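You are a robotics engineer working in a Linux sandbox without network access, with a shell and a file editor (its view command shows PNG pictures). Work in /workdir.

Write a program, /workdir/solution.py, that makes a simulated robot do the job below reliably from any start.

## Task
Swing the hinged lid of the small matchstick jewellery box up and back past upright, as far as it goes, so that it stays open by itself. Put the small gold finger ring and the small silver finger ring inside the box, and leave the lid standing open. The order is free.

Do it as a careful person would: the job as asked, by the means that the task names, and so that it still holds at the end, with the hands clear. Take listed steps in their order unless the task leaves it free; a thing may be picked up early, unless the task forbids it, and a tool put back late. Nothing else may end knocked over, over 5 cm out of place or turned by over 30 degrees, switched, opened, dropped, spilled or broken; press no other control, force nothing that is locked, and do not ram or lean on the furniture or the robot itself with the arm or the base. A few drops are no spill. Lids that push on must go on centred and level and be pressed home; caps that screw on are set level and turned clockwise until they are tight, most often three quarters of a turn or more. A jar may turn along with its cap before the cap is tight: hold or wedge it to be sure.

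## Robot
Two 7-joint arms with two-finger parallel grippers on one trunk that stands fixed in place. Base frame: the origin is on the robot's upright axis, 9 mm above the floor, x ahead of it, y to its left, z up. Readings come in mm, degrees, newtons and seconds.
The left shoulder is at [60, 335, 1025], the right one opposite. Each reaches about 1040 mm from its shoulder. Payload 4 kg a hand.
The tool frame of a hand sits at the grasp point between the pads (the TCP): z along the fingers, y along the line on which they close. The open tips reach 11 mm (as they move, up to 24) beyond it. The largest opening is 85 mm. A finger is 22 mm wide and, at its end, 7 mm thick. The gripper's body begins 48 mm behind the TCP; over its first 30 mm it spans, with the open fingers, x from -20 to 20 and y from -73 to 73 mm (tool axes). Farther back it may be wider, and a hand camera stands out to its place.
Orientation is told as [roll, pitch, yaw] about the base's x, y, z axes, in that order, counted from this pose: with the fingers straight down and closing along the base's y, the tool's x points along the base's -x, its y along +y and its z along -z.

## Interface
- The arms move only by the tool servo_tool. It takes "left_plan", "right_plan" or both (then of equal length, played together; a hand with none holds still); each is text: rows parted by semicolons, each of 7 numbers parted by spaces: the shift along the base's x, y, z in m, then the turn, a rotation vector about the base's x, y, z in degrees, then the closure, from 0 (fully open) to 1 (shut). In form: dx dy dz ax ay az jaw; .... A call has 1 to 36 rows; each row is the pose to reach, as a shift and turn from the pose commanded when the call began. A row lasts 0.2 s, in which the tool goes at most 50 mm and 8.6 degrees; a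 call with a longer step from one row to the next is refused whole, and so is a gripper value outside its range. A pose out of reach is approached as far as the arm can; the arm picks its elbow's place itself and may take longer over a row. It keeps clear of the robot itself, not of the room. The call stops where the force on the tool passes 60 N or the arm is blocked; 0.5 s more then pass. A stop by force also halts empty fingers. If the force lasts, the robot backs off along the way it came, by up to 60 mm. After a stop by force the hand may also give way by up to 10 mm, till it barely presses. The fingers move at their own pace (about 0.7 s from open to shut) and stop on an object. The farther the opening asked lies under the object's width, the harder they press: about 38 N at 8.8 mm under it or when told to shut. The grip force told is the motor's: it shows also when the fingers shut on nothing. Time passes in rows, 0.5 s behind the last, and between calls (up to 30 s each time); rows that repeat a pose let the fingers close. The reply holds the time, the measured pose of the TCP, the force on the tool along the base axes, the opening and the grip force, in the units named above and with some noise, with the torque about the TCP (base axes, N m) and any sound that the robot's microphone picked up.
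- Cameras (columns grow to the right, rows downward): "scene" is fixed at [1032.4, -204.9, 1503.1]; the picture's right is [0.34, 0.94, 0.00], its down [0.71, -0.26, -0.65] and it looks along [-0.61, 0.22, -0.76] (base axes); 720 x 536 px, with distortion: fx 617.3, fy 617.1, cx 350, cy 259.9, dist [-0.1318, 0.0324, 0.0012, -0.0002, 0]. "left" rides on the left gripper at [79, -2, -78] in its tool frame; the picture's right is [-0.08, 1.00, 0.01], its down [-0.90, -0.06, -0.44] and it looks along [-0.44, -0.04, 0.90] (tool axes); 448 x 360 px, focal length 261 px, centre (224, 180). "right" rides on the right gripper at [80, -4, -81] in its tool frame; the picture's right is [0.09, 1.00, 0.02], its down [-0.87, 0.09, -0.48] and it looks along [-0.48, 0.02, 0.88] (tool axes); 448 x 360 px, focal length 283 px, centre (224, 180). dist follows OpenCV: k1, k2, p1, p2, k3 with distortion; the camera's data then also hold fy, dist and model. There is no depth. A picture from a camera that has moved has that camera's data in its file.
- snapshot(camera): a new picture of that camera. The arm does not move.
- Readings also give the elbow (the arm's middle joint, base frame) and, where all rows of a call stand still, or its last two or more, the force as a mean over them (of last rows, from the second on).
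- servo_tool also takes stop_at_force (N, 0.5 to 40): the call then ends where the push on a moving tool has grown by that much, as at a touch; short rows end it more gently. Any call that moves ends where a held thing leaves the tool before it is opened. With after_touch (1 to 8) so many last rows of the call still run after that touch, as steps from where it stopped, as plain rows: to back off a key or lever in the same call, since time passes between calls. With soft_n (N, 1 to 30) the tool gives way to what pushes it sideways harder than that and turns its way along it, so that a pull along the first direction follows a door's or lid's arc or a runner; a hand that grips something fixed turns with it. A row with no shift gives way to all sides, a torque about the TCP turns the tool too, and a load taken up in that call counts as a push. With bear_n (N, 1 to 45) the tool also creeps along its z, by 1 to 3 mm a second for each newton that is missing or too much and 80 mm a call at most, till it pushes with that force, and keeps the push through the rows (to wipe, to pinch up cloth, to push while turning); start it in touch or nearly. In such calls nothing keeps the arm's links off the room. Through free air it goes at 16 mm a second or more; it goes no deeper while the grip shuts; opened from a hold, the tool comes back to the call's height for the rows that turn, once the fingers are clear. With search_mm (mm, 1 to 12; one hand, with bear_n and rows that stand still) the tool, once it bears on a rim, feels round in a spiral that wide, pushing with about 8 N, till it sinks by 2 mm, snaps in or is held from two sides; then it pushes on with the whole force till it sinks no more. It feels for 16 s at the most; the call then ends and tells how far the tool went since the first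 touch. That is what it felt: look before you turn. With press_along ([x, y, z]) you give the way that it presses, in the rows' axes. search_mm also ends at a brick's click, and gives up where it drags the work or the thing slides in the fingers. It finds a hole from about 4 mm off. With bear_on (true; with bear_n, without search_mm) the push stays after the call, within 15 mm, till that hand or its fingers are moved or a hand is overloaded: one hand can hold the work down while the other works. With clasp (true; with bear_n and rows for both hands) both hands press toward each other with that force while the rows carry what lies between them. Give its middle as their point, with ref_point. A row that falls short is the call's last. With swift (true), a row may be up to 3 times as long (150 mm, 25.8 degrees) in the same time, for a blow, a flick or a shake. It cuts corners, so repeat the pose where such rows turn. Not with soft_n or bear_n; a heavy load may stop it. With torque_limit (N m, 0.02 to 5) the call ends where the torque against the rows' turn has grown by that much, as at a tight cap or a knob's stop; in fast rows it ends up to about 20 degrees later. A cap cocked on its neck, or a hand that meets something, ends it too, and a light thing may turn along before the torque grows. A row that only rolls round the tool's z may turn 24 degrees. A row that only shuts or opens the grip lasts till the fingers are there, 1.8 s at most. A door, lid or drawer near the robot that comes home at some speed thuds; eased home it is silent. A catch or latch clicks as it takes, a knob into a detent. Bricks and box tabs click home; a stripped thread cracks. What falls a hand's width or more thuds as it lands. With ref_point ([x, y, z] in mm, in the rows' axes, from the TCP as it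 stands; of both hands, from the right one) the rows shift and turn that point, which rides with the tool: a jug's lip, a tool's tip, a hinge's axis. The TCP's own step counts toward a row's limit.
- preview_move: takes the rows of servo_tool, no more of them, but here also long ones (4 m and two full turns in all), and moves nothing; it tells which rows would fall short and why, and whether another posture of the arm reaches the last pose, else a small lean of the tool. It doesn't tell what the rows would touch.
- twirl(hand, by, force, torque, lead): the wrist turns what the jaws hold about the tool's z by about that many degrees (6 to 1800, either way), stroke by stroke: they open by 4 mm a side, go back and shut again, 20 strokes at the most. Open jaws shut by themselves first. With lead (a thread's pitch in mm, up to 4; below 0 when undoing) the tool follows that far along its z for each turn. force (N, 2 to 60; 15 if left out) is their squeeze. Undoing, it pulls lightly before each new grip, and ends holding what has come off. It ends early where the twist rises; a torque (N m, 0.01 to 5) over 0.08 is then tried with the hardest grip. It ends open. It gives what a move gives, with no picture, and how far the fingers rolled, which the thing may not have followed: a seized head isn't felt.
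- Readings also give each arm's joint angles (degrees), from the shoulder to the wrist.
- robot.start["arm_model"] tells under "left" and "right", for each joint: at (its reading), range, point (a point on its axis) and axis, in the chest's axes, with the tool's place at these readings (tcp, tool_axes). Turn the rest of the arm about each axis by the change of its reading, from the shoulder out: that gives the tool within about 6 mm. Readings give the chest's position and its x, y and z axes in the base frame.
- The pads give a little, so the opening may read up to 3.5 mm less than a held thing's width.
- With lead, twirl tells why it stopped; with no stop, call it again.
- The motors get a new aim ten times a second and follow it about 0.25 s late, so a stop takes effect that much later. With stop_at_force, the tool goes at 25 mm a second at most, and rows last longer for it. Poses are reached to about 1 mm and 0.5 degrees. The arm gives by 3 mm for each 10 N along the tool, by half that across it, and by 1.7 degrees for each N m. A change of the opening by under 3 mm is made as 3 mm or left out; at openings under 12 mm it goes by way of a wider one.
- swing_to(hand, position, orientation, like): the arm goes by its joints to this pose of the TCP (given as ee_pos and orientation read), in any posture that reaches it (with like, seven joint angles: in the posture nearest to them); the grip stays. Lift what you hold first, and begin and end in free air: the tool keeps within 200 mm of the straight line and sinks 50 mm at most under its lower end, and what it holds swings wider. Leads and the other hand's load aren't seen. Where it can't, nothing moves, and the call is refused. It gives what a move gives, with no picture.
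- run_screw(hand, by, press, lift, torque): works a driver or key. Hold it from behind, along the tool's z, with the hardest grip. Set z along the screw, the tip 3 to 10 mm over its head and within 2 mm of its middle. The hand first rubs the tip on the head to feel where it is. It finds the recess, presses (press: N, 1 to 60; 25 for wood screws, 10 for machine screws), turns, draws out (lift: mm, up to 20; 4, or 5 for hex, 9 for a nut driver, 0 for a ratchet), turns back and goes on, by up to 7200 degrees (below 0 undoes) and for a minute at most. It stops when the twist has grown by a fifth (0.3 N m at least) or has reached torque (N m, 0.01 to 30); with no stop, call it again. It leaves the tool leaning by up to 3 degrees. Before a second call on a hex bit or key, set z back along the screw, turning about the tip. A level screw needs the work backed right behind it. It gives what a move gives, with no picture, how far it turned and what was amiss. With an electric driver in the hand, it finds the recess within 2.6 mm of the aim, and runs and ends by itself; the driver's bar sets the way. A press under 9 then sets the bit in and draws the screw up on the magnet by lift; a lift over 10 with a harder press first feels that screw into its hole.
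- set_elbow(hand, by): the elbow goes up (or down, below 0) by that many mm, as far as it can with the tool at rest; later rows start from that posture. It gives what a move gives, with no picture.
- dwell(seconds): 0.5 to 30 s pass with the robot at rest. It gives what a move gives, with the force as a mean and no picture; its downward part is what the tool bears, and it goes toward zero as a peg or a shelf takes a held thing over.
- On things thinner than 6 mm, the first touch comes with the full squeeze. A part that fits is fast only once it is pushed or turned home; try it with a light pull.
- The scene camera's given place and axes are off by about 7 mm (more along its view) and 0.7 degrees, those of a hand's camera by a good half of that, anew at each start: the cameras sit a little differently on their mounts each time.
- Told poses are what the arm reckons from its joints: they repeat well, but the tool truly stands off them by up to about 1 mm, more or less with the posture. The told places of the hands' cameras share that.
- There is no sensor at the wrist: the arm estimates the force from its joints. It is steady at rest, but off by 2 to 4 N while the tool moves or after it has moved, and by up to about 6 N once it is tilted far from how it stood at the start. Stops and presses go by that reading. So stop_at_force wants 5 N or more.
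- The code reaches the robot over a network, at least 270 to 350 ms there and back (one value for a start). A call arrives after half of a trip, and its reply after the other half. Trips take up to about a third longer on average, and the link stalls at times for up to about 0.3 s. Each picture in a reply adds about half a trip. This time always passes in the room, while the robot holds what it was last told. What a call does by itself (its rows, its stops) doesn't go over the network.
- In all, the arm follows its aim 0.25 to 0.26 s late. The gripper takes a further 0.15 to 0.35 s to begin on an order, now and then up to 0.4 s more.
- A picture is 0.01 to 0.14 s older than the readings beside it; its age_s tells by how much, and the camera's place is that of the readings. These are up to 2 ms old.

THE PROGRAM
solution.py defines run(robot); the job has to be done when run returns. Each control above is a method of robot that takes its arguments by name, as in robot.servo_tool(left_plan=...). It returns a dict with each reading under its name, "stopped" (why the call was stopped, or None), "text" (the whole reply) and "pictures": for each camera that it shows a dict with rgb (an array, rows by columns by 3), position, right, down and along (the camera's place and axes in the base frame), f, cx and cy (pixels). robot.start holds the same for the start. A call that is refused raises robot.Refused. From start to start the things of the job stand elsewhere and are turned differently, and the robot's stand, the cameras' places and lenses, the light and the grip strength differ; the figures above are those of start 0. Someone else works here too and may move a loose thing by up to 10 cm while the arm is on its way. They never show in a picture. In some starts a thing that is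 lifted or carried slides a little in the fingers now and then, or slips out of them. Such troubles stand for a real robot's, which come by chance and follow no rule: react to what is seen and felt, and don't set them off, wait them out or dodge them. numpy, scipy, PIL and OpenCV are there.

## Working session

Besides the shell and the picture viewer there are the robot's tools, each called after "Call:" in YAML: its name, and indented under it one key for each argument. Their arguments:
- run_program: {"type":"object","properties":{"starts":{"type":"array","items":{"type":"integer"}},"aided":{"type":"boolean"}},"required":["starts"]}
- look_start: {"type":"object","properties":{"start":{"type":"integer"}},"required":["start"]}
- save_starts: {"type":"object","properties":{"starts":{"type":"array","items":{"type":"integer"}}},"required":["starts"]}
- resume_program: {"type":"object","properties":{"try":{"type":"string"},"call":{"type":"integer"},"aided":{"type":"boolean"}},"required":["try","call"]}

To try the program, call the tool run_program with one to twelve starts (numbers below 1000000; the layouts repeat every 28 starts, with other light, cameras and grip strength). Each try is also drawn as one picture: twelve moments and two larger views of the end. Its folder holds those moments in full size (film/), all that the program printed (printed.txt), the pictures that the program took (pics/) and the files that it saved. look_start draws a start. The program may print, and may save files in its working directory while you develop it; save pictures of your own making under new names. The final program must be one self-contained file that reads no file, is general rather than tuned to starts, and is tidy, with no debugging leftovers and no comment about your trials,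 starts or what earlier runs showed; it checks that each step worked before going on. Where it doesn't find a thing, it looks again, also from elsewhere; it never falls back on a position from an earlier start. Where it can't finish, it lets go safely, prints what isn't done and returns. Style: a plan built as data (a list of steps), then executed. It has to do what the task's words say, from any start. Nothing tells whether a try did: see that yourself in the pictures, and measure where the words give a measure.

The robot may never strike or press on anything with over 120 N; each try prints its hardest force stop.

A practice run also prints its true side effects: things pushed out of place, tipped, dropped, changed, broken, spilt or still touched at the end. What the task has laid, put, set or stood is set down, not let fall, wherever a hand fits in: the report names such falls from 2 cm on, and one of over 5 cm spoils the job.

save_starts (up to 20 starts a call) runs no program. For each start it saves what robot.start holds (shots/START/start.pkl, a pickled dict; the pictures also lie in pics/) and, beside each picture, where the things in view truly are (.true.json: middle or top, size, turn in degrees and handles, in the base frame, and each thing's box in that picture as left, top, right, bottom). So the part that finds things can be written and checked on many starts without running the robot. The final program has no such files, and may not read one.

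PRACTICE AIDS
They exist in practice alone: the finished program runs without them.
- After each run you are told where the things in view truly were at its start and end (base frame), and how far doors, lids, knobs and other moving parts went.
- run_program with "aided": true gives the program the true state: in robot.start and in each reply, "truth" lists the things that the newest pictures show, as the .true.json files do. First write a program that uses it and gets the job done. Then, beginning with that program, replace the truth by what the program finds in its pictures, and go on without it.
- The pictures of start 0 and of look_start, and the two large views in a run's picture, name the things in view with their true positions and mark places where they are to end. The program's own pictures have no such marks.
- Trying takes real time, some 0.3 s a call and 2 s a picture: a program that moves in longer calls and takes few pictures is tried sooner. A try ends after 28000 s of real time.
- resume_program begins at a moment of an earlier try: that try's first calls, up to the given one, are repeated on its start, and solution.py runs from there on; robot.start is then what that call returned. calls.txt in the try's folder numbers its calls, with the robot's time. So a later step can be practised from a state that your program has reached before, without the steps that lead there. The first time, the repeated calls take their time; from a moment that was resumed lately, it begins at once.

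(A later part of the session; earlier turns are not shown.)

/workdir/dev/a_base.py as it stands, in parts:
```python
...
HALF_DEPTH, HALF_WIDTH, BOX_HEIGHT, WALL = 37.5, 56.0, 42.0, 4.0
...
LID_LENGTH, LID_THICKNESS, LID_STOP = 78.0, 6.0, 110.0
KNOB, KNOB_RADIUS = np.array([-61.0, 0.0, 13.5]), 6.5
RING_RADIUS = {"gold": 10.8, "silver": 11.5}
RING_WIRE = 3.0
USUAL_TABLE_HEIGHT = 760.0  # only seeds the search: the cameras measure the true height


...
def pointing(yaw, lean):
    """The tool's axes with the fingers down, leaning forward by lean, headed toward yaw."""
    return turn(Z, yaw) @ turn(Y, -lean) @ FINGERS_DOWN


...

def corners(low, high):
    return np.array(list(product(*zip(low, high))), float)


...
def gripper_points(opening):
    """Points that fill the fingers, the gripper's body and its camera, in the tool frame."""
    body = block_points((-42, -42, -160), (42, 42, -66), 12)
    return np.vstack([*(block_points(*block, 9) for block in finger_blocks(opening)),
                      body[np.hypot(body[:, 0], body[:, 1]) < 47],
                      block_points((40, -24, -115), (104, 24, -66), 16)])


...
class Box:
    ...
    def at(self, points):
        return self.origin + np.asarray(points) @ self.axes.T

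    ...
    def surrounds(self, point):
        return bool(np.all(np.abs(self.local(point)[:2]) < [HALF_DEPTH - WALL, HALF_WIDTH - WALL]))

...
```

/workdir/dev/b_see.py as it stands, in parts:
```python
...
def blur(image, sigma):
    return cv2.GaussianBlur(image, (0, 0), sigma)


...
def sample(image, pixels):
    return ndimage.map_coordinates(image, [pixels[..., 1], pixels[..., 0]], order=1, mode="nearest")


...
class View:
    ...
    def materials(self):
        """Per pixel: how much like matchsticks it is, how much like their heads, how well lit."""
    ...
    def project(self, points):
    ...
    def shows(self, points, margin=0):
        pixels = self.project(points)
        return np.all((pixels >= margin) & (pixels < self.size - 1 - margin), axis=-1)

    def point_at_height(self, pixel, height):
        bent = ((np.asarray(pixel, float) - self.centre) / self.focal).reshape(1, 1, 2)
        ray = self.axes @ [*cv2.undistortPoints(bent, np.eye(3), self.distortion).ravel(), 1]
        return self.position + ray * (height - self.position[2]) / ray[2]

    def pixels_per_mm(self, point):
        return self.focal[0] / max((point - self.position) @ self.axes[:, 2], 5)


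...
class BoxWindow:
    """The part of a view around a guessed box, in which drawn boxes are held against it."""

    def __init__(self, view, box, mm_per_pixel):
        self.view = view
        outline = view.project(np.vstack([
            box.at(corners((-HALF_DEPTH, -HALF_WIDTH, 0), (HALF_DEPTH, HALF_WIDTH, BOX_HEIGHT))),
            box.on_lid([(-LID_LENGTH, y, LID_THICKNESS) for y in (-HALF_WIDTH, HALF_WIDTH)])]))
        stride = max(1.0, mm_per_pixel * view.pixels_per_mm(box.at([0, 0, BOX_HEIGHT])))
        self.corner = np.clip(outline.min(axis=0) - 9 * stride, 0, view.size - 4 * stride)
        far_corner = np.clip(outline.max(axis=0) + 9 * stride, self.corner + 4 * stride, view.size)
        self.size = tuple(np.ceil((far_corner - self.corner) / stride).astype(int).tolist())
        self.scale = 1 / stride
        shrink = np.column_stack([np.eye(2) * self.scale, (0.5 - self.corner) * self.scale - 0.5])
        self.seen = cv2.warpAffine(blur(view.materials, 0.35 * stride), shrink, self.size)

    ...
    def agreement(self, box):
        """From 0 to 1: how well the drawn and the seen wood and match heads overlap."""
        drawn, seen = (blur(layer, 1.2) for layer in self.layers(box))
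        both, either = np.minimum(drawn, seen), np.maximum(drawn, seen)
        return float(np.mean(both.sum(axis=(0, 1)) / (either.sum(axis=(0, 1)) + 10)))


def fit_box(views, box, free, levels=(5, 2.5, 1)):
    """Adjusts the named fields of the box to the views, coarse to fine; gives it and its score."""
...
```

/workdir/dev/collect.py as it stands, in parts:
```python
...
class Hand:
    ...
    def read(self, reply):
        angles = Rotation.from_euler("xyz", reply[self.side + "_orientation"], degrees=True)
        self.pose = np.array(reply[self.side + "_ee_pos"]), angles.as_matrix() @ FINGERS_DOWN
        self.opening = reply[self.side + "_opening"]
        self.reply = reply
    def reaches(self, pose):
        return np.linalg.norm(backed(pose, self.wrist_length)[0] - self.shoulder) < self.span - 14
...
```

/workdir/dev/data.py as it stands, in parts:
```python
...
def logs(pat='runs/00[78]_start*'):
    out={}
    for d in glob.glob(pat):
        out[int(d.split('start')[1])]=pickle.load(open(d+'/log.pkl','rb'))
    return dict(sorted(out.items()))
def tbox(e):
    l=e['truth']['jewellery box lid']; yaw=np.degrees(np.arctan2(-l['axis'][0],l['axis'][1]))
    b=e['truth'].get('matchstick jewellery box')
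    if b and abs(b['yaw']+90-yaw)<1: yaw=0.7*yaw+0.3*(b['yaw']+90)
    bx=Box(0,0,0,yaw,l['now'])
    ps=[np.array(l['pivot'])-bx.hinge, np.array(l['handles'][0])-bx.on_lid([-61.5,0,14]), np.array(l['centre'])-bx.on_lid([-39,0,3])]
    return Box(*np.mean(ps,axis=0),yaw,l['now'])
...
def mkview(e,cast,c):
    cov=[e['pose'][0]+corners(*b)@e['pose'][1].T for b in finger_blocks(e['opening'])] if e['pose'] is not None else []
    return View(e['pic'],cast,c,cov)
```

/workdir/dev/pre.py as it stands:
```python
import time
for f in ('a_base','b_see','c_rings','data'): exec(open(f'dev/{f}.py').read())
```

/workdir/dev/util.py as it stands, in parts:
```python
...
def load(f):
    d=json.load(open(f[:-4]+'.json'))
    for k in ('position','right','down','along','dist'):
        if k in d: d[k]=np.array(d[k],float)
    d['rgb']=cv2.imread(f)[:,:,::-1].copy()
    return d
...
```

```bash
cd /workdir && cat > dev/c_rings.py <<'E'


def boxes_in(view, table):
    """Boxes fitted to each large patch of matchsticks in the view, with scores, the best first."""
    wood = cv2.morphologyEx(np.uint8(view.materials[..., [0, 2]].min(axis=2) > 0.5),
                            cv2.MORPH_OPEN, np.ones((5, 5)))
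    count, labels, stats, middles = cv2.connectedComponentsWithStats(cv2.dilate(wood, None))
    fits = []
    for label in range(1, count):
        middle = view.point_at_height(middles[label], table + BOX_HEIGHT)
        mm2_per_pixel = view.pixels_per_mm(middle) ** -2
        area = stats[label, cv2.CC_STAT_AREA] * mm2_per_pixel
        heads = view.materials[labels == label, 1].sum() * mm2_per_pixel
        if 1500 < area < 25000 and heads > 50 and np.all(abs(middle[:2] - FIELD) < FIELD_REACH):
            guesses = [Box(middle[0] - back, middle[1], table, yaw, lid) for yaw, (back, lid)
                       in product((-36, -18, 0, 18, 36), [(0, 0), (10, LID_STOP), (45, LID_STOP)])]
            guesses.sort(key=lambda box: -BoxWindow(view, box, 5).agreement(box))
            fits += [fit_box([view], next(box for box in guesses if box.lid == lid), PLACE)
                     for lid in (0, LID_STOP)]
    return sorted(fits, key=lambda fit: -fit[1])


# ---------------------------------------------------------------- seeing the rings

class Surface:
    """A view laid flat on the level surface that lies within reach (along x, y) of a centre."""

    def __init__(self, view, centre, reach):
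        self.pitch = 0.5 if np.max(reach) < 100 else 1.0
        half = np.broadcast_to(reach, 2) + 2 * RING_RADIUS
        self.corner = centre - [*half, 0]
        y, x = np.mgrid[:2 * half[1]:self.pitch, :2 * half[0]:self.pitch]
        points = self.corner + np.dstack([x, y, np.full_like(x, RING_WIRE / 2)])
        pixels = view.project(points).astype(np.float32)
        self.rgb = cv2.remap(view.rgb, pixels, None, cv2.INTER_LINEAR, None, cv2.BORDER_REPLICATE)
        self.visible = cv2.remap(view.uncovered, pixels, None, cv2.INTER_NEAREST) > 0
        ground = cv2.medianBlur(np.uint8(np.minimum(self.rgb, 255)), int(3.5 / self.pitch) * 2 + 1)
        contrast = np.abs(np.log((self.rgb + 25) / (ground + np.float32(25)))).max(axis=2)
        self.detail = blur(contrast, 0.8 / self.pitch)

    def clutter(self, points):
        """Near 0 where the surface under the points is seen to be bare."""
        detail = np.where(self.visible, self.detail, 0.1)
        return sample(detail, (points - self.corner)[..., :2] / self.pitch).mean(axis=-1)

    def rings(self):
        """The places where the detail has the shape and size of a finger ring, the best first."""
        radii = np.hypot(*np.mgrid[-18:18.1:self.pitch, -18:18.1:self.pitch])
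        disc = (radii < 18) / np.sum(radii < 18)
        pattern = np.exp(-((radii - RING_RADIUS + RING_WIRE / 2) / 2.4) ** 2)
        pattern -= np.sum(pattern * disc)
        pattern /= np.sqrt(np.sum(pattern ** 2 * disc))
        root = np.sqrt(self.detail)
        variance = cv2.filter2D(self.detail, -1, disc) - cv2.filter2D(root, -1, disc) ** 2
        likeness = cv2.filter2D(root, -1, pattern * disc) / np.sqrt(np.abs(variance) + 5e-4)
        peaks = likeness == ndimage.maximum_filter(likeness, int(12 / self.pitch))
        places = sorted(np.argwhere(peaks & self.visible & (likeness > RING_LIKENESS)).tolist(),
                        key=lambda place: -likeness[tuple(place)])
        return [Ring(self.metal_at(x, y), self.corner + np.array([x, y, 0]) * self.pitch, self, likeness[y, x])
                for y, x in places]

    def metal_at(self, x, y):
        def green_and_blue(radius):
            pixels = [x, y] + circle(radius)[:, :2] / self.pitch
            return np.array([sample(self.rgb[..., channel], pixels) for channel in (1, 2)])

        wire = green_and_blue(RING_RADIUS - RING_WIRE / 2).mean(axis=1)
        added = wire - np.median(green_and_blue(RING_RADIUS + 5), axis=1)
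        yellow = added[0] - added[1] - 0.08 * max(added.sum(), 0)
        self.yellow = getattr(self, 'yellow', []) + [yellow / wire.sum()]
        return "gold" if yellow > 0.035 * wire.sum() else "silver"


@dataclass(frozen=True)
class Ring:
    metal: str
    position: np.ndarray
    surface: Surface
    score: float = 0
E
python - <<'E'
import re
s=open('/workdir/dev/a_base.py').read()
s=s.replace('''RING_RADIUS = {"gold": 10.8, "silver": 11.5}
RING_WIRE = 3.0
USUAL_TABLE_HEIGHT = 760.0  # only seeds the search: the cameras measure the true height
''','''RING_RADIUS, RING_WIRE = 11.2, 3.0
# The part of the table that the arms can work on: its middle and half its extent along x and y.
FIELD, FIELD_REACH = np.array([690.0, 0.0]), np.array([270.0, 640.0])
USUAL_TABLE_HEIGHT = 760.0  # only seeds the search: the cameras measure the true height
# The least scores, out of 1, at which a thing counts as seen.
BOX_LIKENESS, RING_LIKENESS = 0.5, 0.63
PLACE = ("x", "y", "yaw")
''')
s=s.replace('''def corners(low''','''def circle(radius):
    angles = np.radians(np.arange(0, 360, 10))
    return radius * (np.outer(np.cos(angles), X) + np.outer(np.sin(angles), Y))


def corners(low''')
open('/workdir/dev/a_base.py','w').write(s)
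E
cat > dev/r2.py <<'E'
exec(open('dev/pre.py').read())
L=logs(); C=pickle.load(open('dev/cal.pkl','rb'))
R={}; F=[]; RING_LIKENESS=0.45
for s in L:
  for e in L[s]:
    t=e['tag'].split()[0]
    if t not in ('start','survey','over','near','check','hover') or e['truth'].get('matchstick jewellery box',{}).get('tilt',0)>2: continue
    tb=tbox(e); c,cast=C[s,e['cam']]; v=mkview(e,cast,c)
    tr={n:np.array(e['truth'][n+' ring']['centre'],float) for n in ('gold','silver') if n+' ring' in e['truth']}
    t0=time.time()
    if t in('start','survey'): S=Surface(v,np.array([*FIELD,tb.table]),FIELD_REACH)
    elif t=='over': S=Surface(v,np.array([*tr[e['tag'].split()[1]][:2],tb.table]),130)
    elif t in('near','low'): S=Surface(v,np.array([*tr[e['tag'].split()[1]][:2],tb.table]),30)
    else: S=Surface(v,tb.at([0,0,0]),130)
    fs=S.rings(); dt=time.time()-t0
    for n,p in tr.items():
        if not v.shows(p,10) or (t in('over','near','low') and n!=e['tag'].split()[1]) or (t in('check','hover') and (not tb.surrounds(p) or p[2]>tb.table+10)): continue
        m=[(f,y) for f,y in zip(fs,getattr(S,'yellow',[])) if np.linalg.norm((f.position-p)[:2])<(30 if t=='start' else 7)]
        R.setdefault((t,n),[]).append([s,m[0][0].score*100,m[0][1]*100,np.linalg.norm((m[0][0].position-p)[:2]),dt] if m else [s,0,0,0,dt])
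    for f in fs:
        if all(np.linalg.norm((f.position-p)[:2])>(30 if t=='start' else 7) for p in tr.values()): F.append((round(f.score,2),s,e['tag'],e['cam'],f.position))
np.set_printoptions(precision=1)
for k,v in sorted(R.items()):
    v=np.array(v); print(k,'dt %.2f'%v[:,4].mean(),'score',np.sort(v[:,1])[:4],'yellow',np.sort(v[:,2])[[0,1,-2,-1]],'err',v[:,3].max().round(1))
for f in sorted(F,key=lambda f:-f[0])[:6]: print(f)
E
cat > dev/r4.py <<'E'
exec(open('dev/pre.py').read())
L=logs(); C=pickle.load(open('dev/cal.pkl','rb'))
R={}
for s in L:
  for e in L[s]:
    t=e['tag'].split()[0]
    if t not in ('start','survey','top','open','check','hover','end','pre') or e['truth'].get('matchstick jewellery box',{}).get('tilt',0)>2: continue
    tb=tbox(e); c,cast=C[s,e['cam']]; v=mkview(e,cast,c)
    t0=time.time(); fs=boxes_in(v,760 if t in('start','survey','top') else tb.table); dt=time.time()-t0
    ok=lambda b: np.linalg.norm((b.origin-tb.origin)[:2])<35 and abs(b.yaw-tb.yaw)<8 and abs(b.lid-tb.lid)<10
    R.setdefault(t,[]).append([s,100*max([q for b,q in fs if ok(b)],default=0),100*max([q for b,q in fs if not ok(b)],default=0),dt*100])
for k,v in R.items(): print(k); print(np.array(v).T.astype(int))
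E
export OMP_NUM_THREADS=1; python dev/r2.py > /tmp/a.txt & python dev/r4.py; wait; cat /tmp/a.txt
```

```text
start
[[ 1  2  3  4  5  6  7  8  9 10 11 12 13]
 [90 87 85 81 88 91 83 86 85 85 83 84 87]
 [73 51 56 38 46 45 48 58 50 60 50 54 57]
 [43 15 79 24 19 21 19 72 54 64 15 62 72]]
survey
[[ 1  1  2  2  3  3  4  4  5  5  6  6  7  7  8  8  9  9 10 10 11 11 12 12 13 13]
 [87 85 85 85 83 86 82 79 80 86 87 88 87 88 84 83  0 85 80 75 89 88 82 80 84 82]
 [39 30 33 30 40 21 27 24 28 31 36 31 36 28 38 23 32 31 42 15 43 20 40 24 42 29]
 [39 36 61 22 64 39 39 39 41 35 61 25 57 52 49 45 30 41 43 41 60 37 81 20 67 45]]
top
[[ 1  2  3  4  5  6  7  8  9 10 11 12 13]
 [79 84 84 84 83 86 86 75 86 86 88 83 84]
 [48 47 47 44 48 46 46 50 46 47 47 47 47]
 [74 54 39 49 39 65 77 78 17 50 36 44 39]]
pre
[[ 1  2  3  4  5  6  7  8  9 10 11 12 13]
 [90 87  0 84 87 90  0  0 79 71 84  0  0]
 [21 25 45 23 20 19 45 44 44 28 22 43 54]
 [21 22 27 22 46 48 53 55 22 46 44 67 52]]
open
[[ 1  2  3  4  5  6  7  8  9 10 11 12 13]
 [79 81  0 34 82 80 78 80  0 62 77 72 74]
 [72 29 52 41 33 33 32 57 51 60 31 55 57]
 [39 20 83 29 21 24 23 68 59 62 20 69 73]]
hover
[[ 1  1  2  2  3  3  4  4  5  5  7  7  8  8  9  9 10 10 11 11 12 12 13 13]
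 [ 0  0 83  0  0  0  0  0  0  0  0  0  0  0  0  0 72  0  0  0 80 81  0  0]
 [38 23 32 39 32 44 26 41 36 24 34 25 40 22 28 27 35 26 40 33 31 30 37 27]
 [27 25 53 29 28 52 29 41 24 22 27 31 24 30 23 30 46 23 28 23 55 48 53 29]]
check
[[  1   1   2   2   3   3   4   4   5   5   7   7   8   8   9   9  10  10  11  11  12  12  13  13]
 [ 77  77   0  82   0   0  76  80  70  81  80  79  82   0  77  78  72  79  82  82  82  79  74  76]
 [ 44  41  38  40  42  33  35  40  45  39  43  36  45  37  40  47  39  36  39  40  48  50  42  38]
 [ 76  73 101  53  31  54  66  59  44  79  50  75  47  84  48  46  68  79  64  93  69  79  44  79]]
end
[[ 1  2  3  4  5  7  8  9 10 11 12 13]
 [79 80  0  0 82 77 80  0 63 77 72 72]
 [72 30 52 41 34 33 56 51 60 31 55 57]
 [42 20 79 27 20 25 72 56 66 23 68 68]]
('check', 'gold') dt 0.03 score [80.2 84.1 84.2 86.8] yellow [12.9 15.2 24.3 26.6] err 3.9
('check', 'silver') dt 0.03 score [67.1 77.1 77.8 79.4] yellow [-8.9 -8.8 -4.3 -3.7] err 3.9
('hover', 'gold') dt 0.03 score [61.  67.8 71.  72.2] yellow [11.4 11.6 23.6 28.4] err 6.4
('near', 'gold') dt 0.02 score [86.9 87.8 89.2 90.3] yellow [11.2 12.4 21.6 21.9] err 2.2
('near', 'silver') dt 0.02 score [79.6 81.8 82.6 85. ] yellow [-1.4 -0.9  1.8  2.3] err 1.9
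('over', 'gold') dt 0.03 score [70.9 84.3 85.  85.6] yellow [ 6.9  8.5 15.4 19.6] err 2.1
('over', 'silver') dt 0.03 score [80.4 82.5 83.3 84.9] yellow [-1.3 -1.   2.3  2.4] err 2.7
('start', 'gold') dt 0.23 score [77.8 83.3 83.5 84.4] yellow [ 6.   8.9 14.2 14.5] err 24.2
('start', 'silver') dt 0.23 score [73.2 73.8 76.8 78.9] yellow [-0.4 -0.3  1.5  1.8] err 27.5
('survey', 'gold') dt 0.21 score [ 0.  76.1 82.6 84.3] yellow [ 0.   4.2 13.8 15.1] err 3.7
('survey', 'silver') dt 0.21 score [68.  75.7 79.1 81.5] yellow [-2.  -1.   1.8  2. ] err 5.2
(np.float32(0.64), 13, 'near silver', 'right', array([ 542.6, -178.9,  758.1]))
(np.float32(0.57), 12, 'start', 'scene', array([ 623.6, -662.4,  753. ]))
(np.float32(0.56), 5, 'hover silver', 'right', array([804. ,  21.6, 767.1]))
(np.float32(0.53), 5, 'over silver', 'right', array([ 911.6, -237.4,  767.1]))
(np.float32(0.53), 11, 'survey', 'right', array([ 553.6, -333.4,  760. ]))
(np.float32(0.52), 10, 'survey', 'left', array([906.6, 115.6, 756. ]))
```

```bash
cd /workdir && python - <<'E'
s=open('dev/b_see.py').read()
s=s.replace('def __init__(self, view, box, mm_per_pixel):','def __init__(self, view, box, mm_per_pixel, margin=9):')
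s=s.replace('''        self.corner = np.clip(outline.min(axis=0) - 9 * stride, 0, view.size - 4 * stride)
        far_corner = np.clip(outline.max(axis=0) + 9 * stride, self.corner + 4 * stride, view.size)
''','''        low, high = outline.min(axis=0) - margin * stride, outline.max(axis=0) + margin * stride
        self.corner = np.clip(low, 0, view.size - 4 * stride)
        far_corner = np.clip(high, self.corner + 4 * stride, view.size)
''')
s+='''

def box_near(view, guess):
    """The box, with its lid as guessed, that fits the view best within a hand's width of a guess."""
    window = BoxWindow(view, guess, 6, margin=20)
    shifts = np.arange(-100, 101, 20)
    guess = max((replace(guess, x=guess.x + dx, y=guess.y + dy)
                 for dx, dy in product(shifts, shifts)), key=window.agreement)
    fits = [fit_box([view], replace(guess, yaw=guess.yaw + swivel), PLACE, levels=[5])
            for swivel in (-25, 0, 25)]
    return fit_box([view], max(fits, key=lambda fit: fit[1])[0], PLACE)


def boxes_in(view, table):
    """The boxes that fit the larger patches of matchsticks in the view, the best first."""
    wood = np.uint8(view.materials[..., [0, 2]].min(axis=2) > 0.5)
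    wood = cv2.dilate(cv2.morphologyEx(wood, cv2.MORPH_OPEN, np.ones((5, 5))), np.ones((5, 5)))
    count, labels, _, middles = cv2.connectedComponentsWithStats(wood)
    fits = []
    for label in range(1, count):
        middle = view.point_at_height(middles[label], table + BOX_HEIGHT)
        matches, heads, _ = view.materials[labels == label].sum(0) / view.pixels_per_mm(middle) ** 2
        if matches > 1200 and heads > 50 and np.all(np.abs(middle[:2] - FIELD) < FIELD_REACH):
            fits += [box_near(view, Box(*middle[:2], table, 0, lid)) for lid in (0, LID_STOP)]
    return sorted(fits, key=lambda fit: -fit[1])
'''
open('dev/b_see.py','w').write(s)
s=open('dev/c_rings.py').read()
s='\n\n'+s[s.index('# ------'):]
s=s.replace('''        self.visible = cv2.remap(view.uncovered, pixels, None, cv2.INTER_NEAREST) > 0
''','''        self.visible = (cv2.remap(view.uncovered, pixels, None, cv2.INTER_NEAREST) > 0) & np.all(
            np.abs(points - centre)[..., :2] <= reach, axis=2)
''')
open('dev/c_rings.py','w').write(s)
E
export OMP_NUM_THREADS=1; python dev/r2.py > /tmp/a.txt & python dev/r4.py; wait; tail -7 /tmp/a.txt
```

```text
start
[[  1   2   3   4   5   6   7   8   9  10  11  12  13]
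 [ 90  87  85  81  88  90  84  86  85  85  83  84  87]
 [ 71  50  56  57  46  45  48  58  50  60  50  54  57]
 [ 78  35 145  50  43  50  49 144 129 125  37 146 127]]
survey
[[  1   1   2   2   3   3   4   4   5   5   6   6   7   7   8   8   9   9  10  10  11  11  12  12  13  13]
 [ 87  85  85  85  83  86  82  79  80  86  87  89  87  88  84  84   0  86  80  75  89  87  82  80  84  82]
 [ 39  29  44  33  48  41  30  43  28  34  40  35  41  36  42  39  33  40  42  56  47  39  47  32  42  39]
 [ 82  77 121  42 124  81  83  87 129 113 127  75 117 108  86  84  47  86  81  70 120  77 167  38 111  76]]
top
[[  1   2   3   4   5   6   7   8   9  10  11  12  13]
 [ 79  84  84  85  83  86  86  75  86  86  88  83  84]
 [ 48  46  47  44  48  47  46  50  45  47  47  48  47]
 [135 121  81  84  84 133 122 113 133  79  86  87 112]]
pre
[[  1   2   3   4   5   6   7   8   9  10  11  12  13]
 [ 90  87  90  84  87  90  91  90  79  71  84  83  75]
 [ 55  54  53  51  53  53  52  51  47  44  48  48  44]
 [ 43  42  74  37  80  87  80  80  70  75  90 123  77]]
open
[[  1   2   3   4   5   6   7   8   9  10  11  12  13]
 [ 79  81  73  72  81  80  77  80  72  63  76  72  74]
 [ 72  46  53  40  37  38  35  57  51  61  39  55  57]
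 [ 83  36 140  54  41  64  47 144 131 128  44 136 120]]
hover
[[ 1  1  2  2  3  3  4  4  5  5  7  7  8  8  9  9 10 10 11 11 12 12 13 13]
 [82 85 83 87 85 83 80 83 83 85 85 87 86 86 85 83 72 82 80 82 80 81 73 79]
 [51 54 54 57 55 55 50 50 53 53 52 55 53 55 53 54 55 54 54 52 55 55 54 54]
 [77 66 62 57 66 64 35 70 76 30 68 68 69 58 66 29 64 60 32 31 59 55 65 24]]
check
[[  1   1   2   2   3   3   4   4   5   5   7   7   8   8   9   9  10  10  11  11  12  12  13  13]
 [ 77  77  78  82  77  77  76  80  70  81  80  79  82  77  77  78  72  79  82  82  82  79  74  76]
 [ 45  39  42  43  40  38  32  40  45  38  45  36  45  40  41  47  42  41  40  48  48  51  42  39]
 [126 120 104  82 119  80 129 131 163  74 122 125  84 121 152 122 125 118 157 151 135  65  71 100]]
end
[[  1   2   3   4   5   7   8   9  10  11  12  13]
 [ 79  80  74  71  82  77  80  71  63  78  71  73]
 [ 72  46  53  41  38  36  57  51  61  39  55  57]
 [ 82  36 142  52  38  43 134 125 127  45 127 124]]
('survey', 'silver') dt 0.24 score [68.  75.7 79.1 81.5] yellow [-2.  -1.   1.8  2. ] err 5.2
(np.float32(0.56), 5, 'hover silver', 'right', array([804. ,  21.6, 767.1]))
(np.float32(0.53), 11, 'survey', 'right', array([ 553.6, -333.4,  760. ]))
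(np.float32(0.52), 10, 'survey', 'left', array([906.6, 115.6, 756. ]))
(np.float32(0.5), 1, 'survey', 'left', array([880.6, 237.6, 770. ]))
(np.float32(0.5), 4, 'survey', 'left', array([831.6, 566.6, 755. ]))
(np.float32(0.5), 8, 'start', 'scene', array([945.6, 160.6, 770. ]))
```

```bash
cd /workdir && cat > dev/k1.py <<'E'
exec(open('dev/pre.py').read())
exec(open('dev/collect.py').read())
class Rb: start=pickle.load(open('shots/0/start.pkl','rb'))
h=Hand(Rb,'left'); print(h.shoulder,h.span,h.wrist_length)
for y in (335,120,0,-100):
  az=np.degrees(np.arctan2(y-335,650))
  print(y,[(lean,max([x for x in range(500,1100,5) if h.reaches((np.array([x,y,760+24+60.]),pointing(az,lean)))],default=0)) for lean in (0,5,10,15,20,25,30,35)])
L=logs(); T={}
for s in L:
    tb=tbox(L[s][0])
    for n,t in L[s][7]['truth'].items():
        if 'foot_top_z' in t: T.setdefault(n,[]).append([*(t.get('centre') or t.get('top'))[:2],t['foot_top_z'][1]-tb.table,*t['size']])
for n,v in T.items():
    v=np.array(v); print(f'{n:30}',len(v),'x',v[:,0].min(),v[:,0].max(),'y',v[:,1].min(),v[:,1].max(),'top',v[:,2].max().round(),v[0,3:])
print(len(gripper_points(34)))
E
python dev/k1.py; grep -v '^$' runs/008_start7/printed.txt | cut -c1-200 | sed -n 14,60p
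```

```text
[  59.7  335.3 1024.7] 735.1819441931204 309.50006462034867
335 [(0, 765), (5, 795), (10, 820), (15, 850), (20, 875), (25, 900), (30, 930), (35, 950)]
120 [(0, 735), (5, 760), (10, 790), (15, 820), (20, 845), (25, 875), (30, 900), (35, 925)]
0 [(0, 685), (5, 715), (10, 745), (15, 775), (20, 805), (25, 830), (30, 860), (35, 885)]
-100 [(0, 620), (5, 650), (10, 685), (15, 720), (20, 750), (25, 780), (30, 810), (35, 840)]
gold ring                      13 x 546.0 745.0 y 17.0 421.0 top 3.0 [22. 21.  3.]
silver ring                    13 x 568.0 772.0 y -427.0 -45.0 top 3.0 [24. 22.  3.]
bangle                         13 x 621.0 706.0 y 212.0 387.0 top 4.0 [61. 58.  4.]
matchstick jewellery box       13 x 665.0 701.0 y -90.0 91.0 top 42.0 [112.  75.  42.]
match                          13 x 756.0 910.0 y 328.0 485.0 top 5.0 [42.  3.  3.]
long matchstick panel          13 x 858.0 911.0 y 48.0 271.0 top 6.0 [155.  90.   5.]
varnish brush                  13 x 839.0 945.0 y -351.0 -108.0 top 12.0 [190.  12.  12.]
matchstick gable               13 x 894.0 930.0 y -88.0 142.0 top 3.0 [56. 72.  3.]
glue brush                     13 x 825.0 945.0 y -256.0 -4.0 top 8.0 [190.   8.   8.]
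pencil                         12 x 1019.0 1076.0 y -154.0 82.0 top 8.0 [172.   8.   8.]
paint brush                    11 x 835.0 957.0 y -369.0 -178.0 top 10.0 [190.  10.  10.]
tweezers                       8 x 861.0 983.0 y 203.0 435.0 top 8.0 [121.   8.   8.]
glue dish                      5 x 1043.0 1088.0 y -171.0 -53.0 top 27.0 [70. 68. 27.]
eraser                         1 x 1119.0 1119.0 y 178.0 178.0 top 11.0 [62. 22. 12.]
1720
right 19.5 [ 570.3 -230.2 1000. ] 34.6 [-14, 31, -42, 82, 25, 68, 149] [0.7, 1.3, 0.4]   
   snap survey34 lid -0.0
right 21.8 [ 570.3 -230.2 1000. ] 12.5 [-14, 31, -42, 82, 25, 68, 149] [0.7, 1.3, 0.5]   
   snap survey12 lid -0.0
left 24.2 [703.1  66.5 938. ] 85.1 [16, 60, -33, 34, 32, 86, 141] [-0.1, 0.1, 0.4]   
   snap top lid -0.0
right 27.7 [659.8 -75.2 943.5] 30.4 [-32, 67, -63, 86, -14, 32, 148] [1.2, -5.2, -2.6]   
   snap wait lid -0.0
left 31.6 [610.   72.2 883.2] 32.0 [18, 36, -19, 113, 115, 25, 55] [-1.0, -1.1, -0.9]   
   snap pre lid -0.0
left 33.3 [636.4  66.6 855.4] 32.0 [18, 41, -19, 109, 118, 26, 54] [-0.8, -0.3, -1.3]   
   snap pre2 lid -0.0
left 34.9 [635.   67.2 855.1] 32.0 [17, 41, -19, 109, 118, 26, 54] [-1.5, 0.2, -1.1]   
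left 36.9 [650.6  64.  840.1] 32.0 [17, 44, -19, 106, 119, 26, 53] [-0.2, -1.6, -0.2]   
left 39.0 [650.6  64.  840.1] 12.8 [17, 44, -19, 106, 120, 26, 53] [-0.1, -1.4, 1.8]   
   snap knob lid -0.0
left 44.5 [684.9  66.9 876.2] 12.8 [1, 61, -50, 55, 37, 68, 150] [-0.2, -0.4, -1.4]   
   snap lifted lid 36.9
   snap lifted lid 37.0
right 47.0 [669.1 -26.5 876.6] 30.4 [-27, 75, -63, 84, -10, 24, 153] [0.0, -6.2, -1.2]   
   snap precage lid 37.0
right 49.4 [678.2  12.9 857.3] 30.4 [-21, 78, -62, 81, -10, 21, 152] [1.0, -6.9, -2.0]   
   snap cage lid 37.0
left 51.5 [685.9  69.6 876.3] 27.5 [0, 61, -50, 55, 37, 68, 150] [0.4, 0.2, -1.6]   
left 52.9 [682.6  73.1 905.1] 28.2 [0, 59, -51, 54, 36, 71, 150] [0.2, -0.8, -1.3]   
left 55.5 [592.8 221.9 964.9] 28.2 [-16, 36, -50, 86, 37, 62, 140] [0.5, -0.4, -1.1]   
   snap caged lid 34.7
right 60.6 [748.1  11.4 870.2] 30.4 [-11, 73, -44, 62, -34, 38, 97] [0.6, -5.9, -3.2]   
   snap swung lid 110.0
right 63.0 [733.3 -50.3 899.6] 30.4 [-18, 68, -44, 69, -35, 41, 99] [0.6, -4.8, -0.7]   
   snap out lid 110.0
right 64.8 [724.7 -84.5 978.1] 30.4 [-22, 60, -44, 68, -34, 48, 93] [-0.3, -6.7, -1.9]   
   snap out2 lid 110.0
right 69.0 [ 449.2 -280.  1060.1] 30.4 [-29, 18, -48, 89, 13, 79, 144] [0.7, 2.1, 0.8]   
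swing right 70.2 [ 0.   0.  -0.4] [-26, 16, -43, 89, 11, 79, 146] None
left 72.1 [ 450.3  278.9 1059.8] 28.2 [-33, 19, -56, 90, 16, 79, 141] [2.0, -1.4, -1.3]   
swing left 74.5 [ 0.6 -0.2  0.1] [-26, 17, -44, 89, 12, 79, 146] None
   snap open lid 110.0
   snap before gold lid 110.0
left 78.2 [600.6 183.9 939.2] 33.9 [-5, 45, -40, 70, 28, 75, 146] [0.8, -1.2, -2.2]   
   snap over gold lid 110.0
grasp (0.0, 30, 0, np.float64(35.36173086824787))
left 80.7 [578.1 182.6 911.6] 33.9 [-4, 43, -37, 78, 26, 68, 131] [-0.3, -1.3, -0.3]   
left 81.9 [578.2 182.3 832. ] 33.9 [-3, 48, -34, 83, 30, 58, 128] [-0.2, -2.0, -0.3]   
   snap near gold lid 110.0
grasp (0.0, 30, 0, np.float64(35.36173086824787))
left 83.9 [577.7 182.6 791.5] 33.9 [-2, 52, -32, 85, 32, 53, 126] [0.2, -2.2, -1.8]   
```

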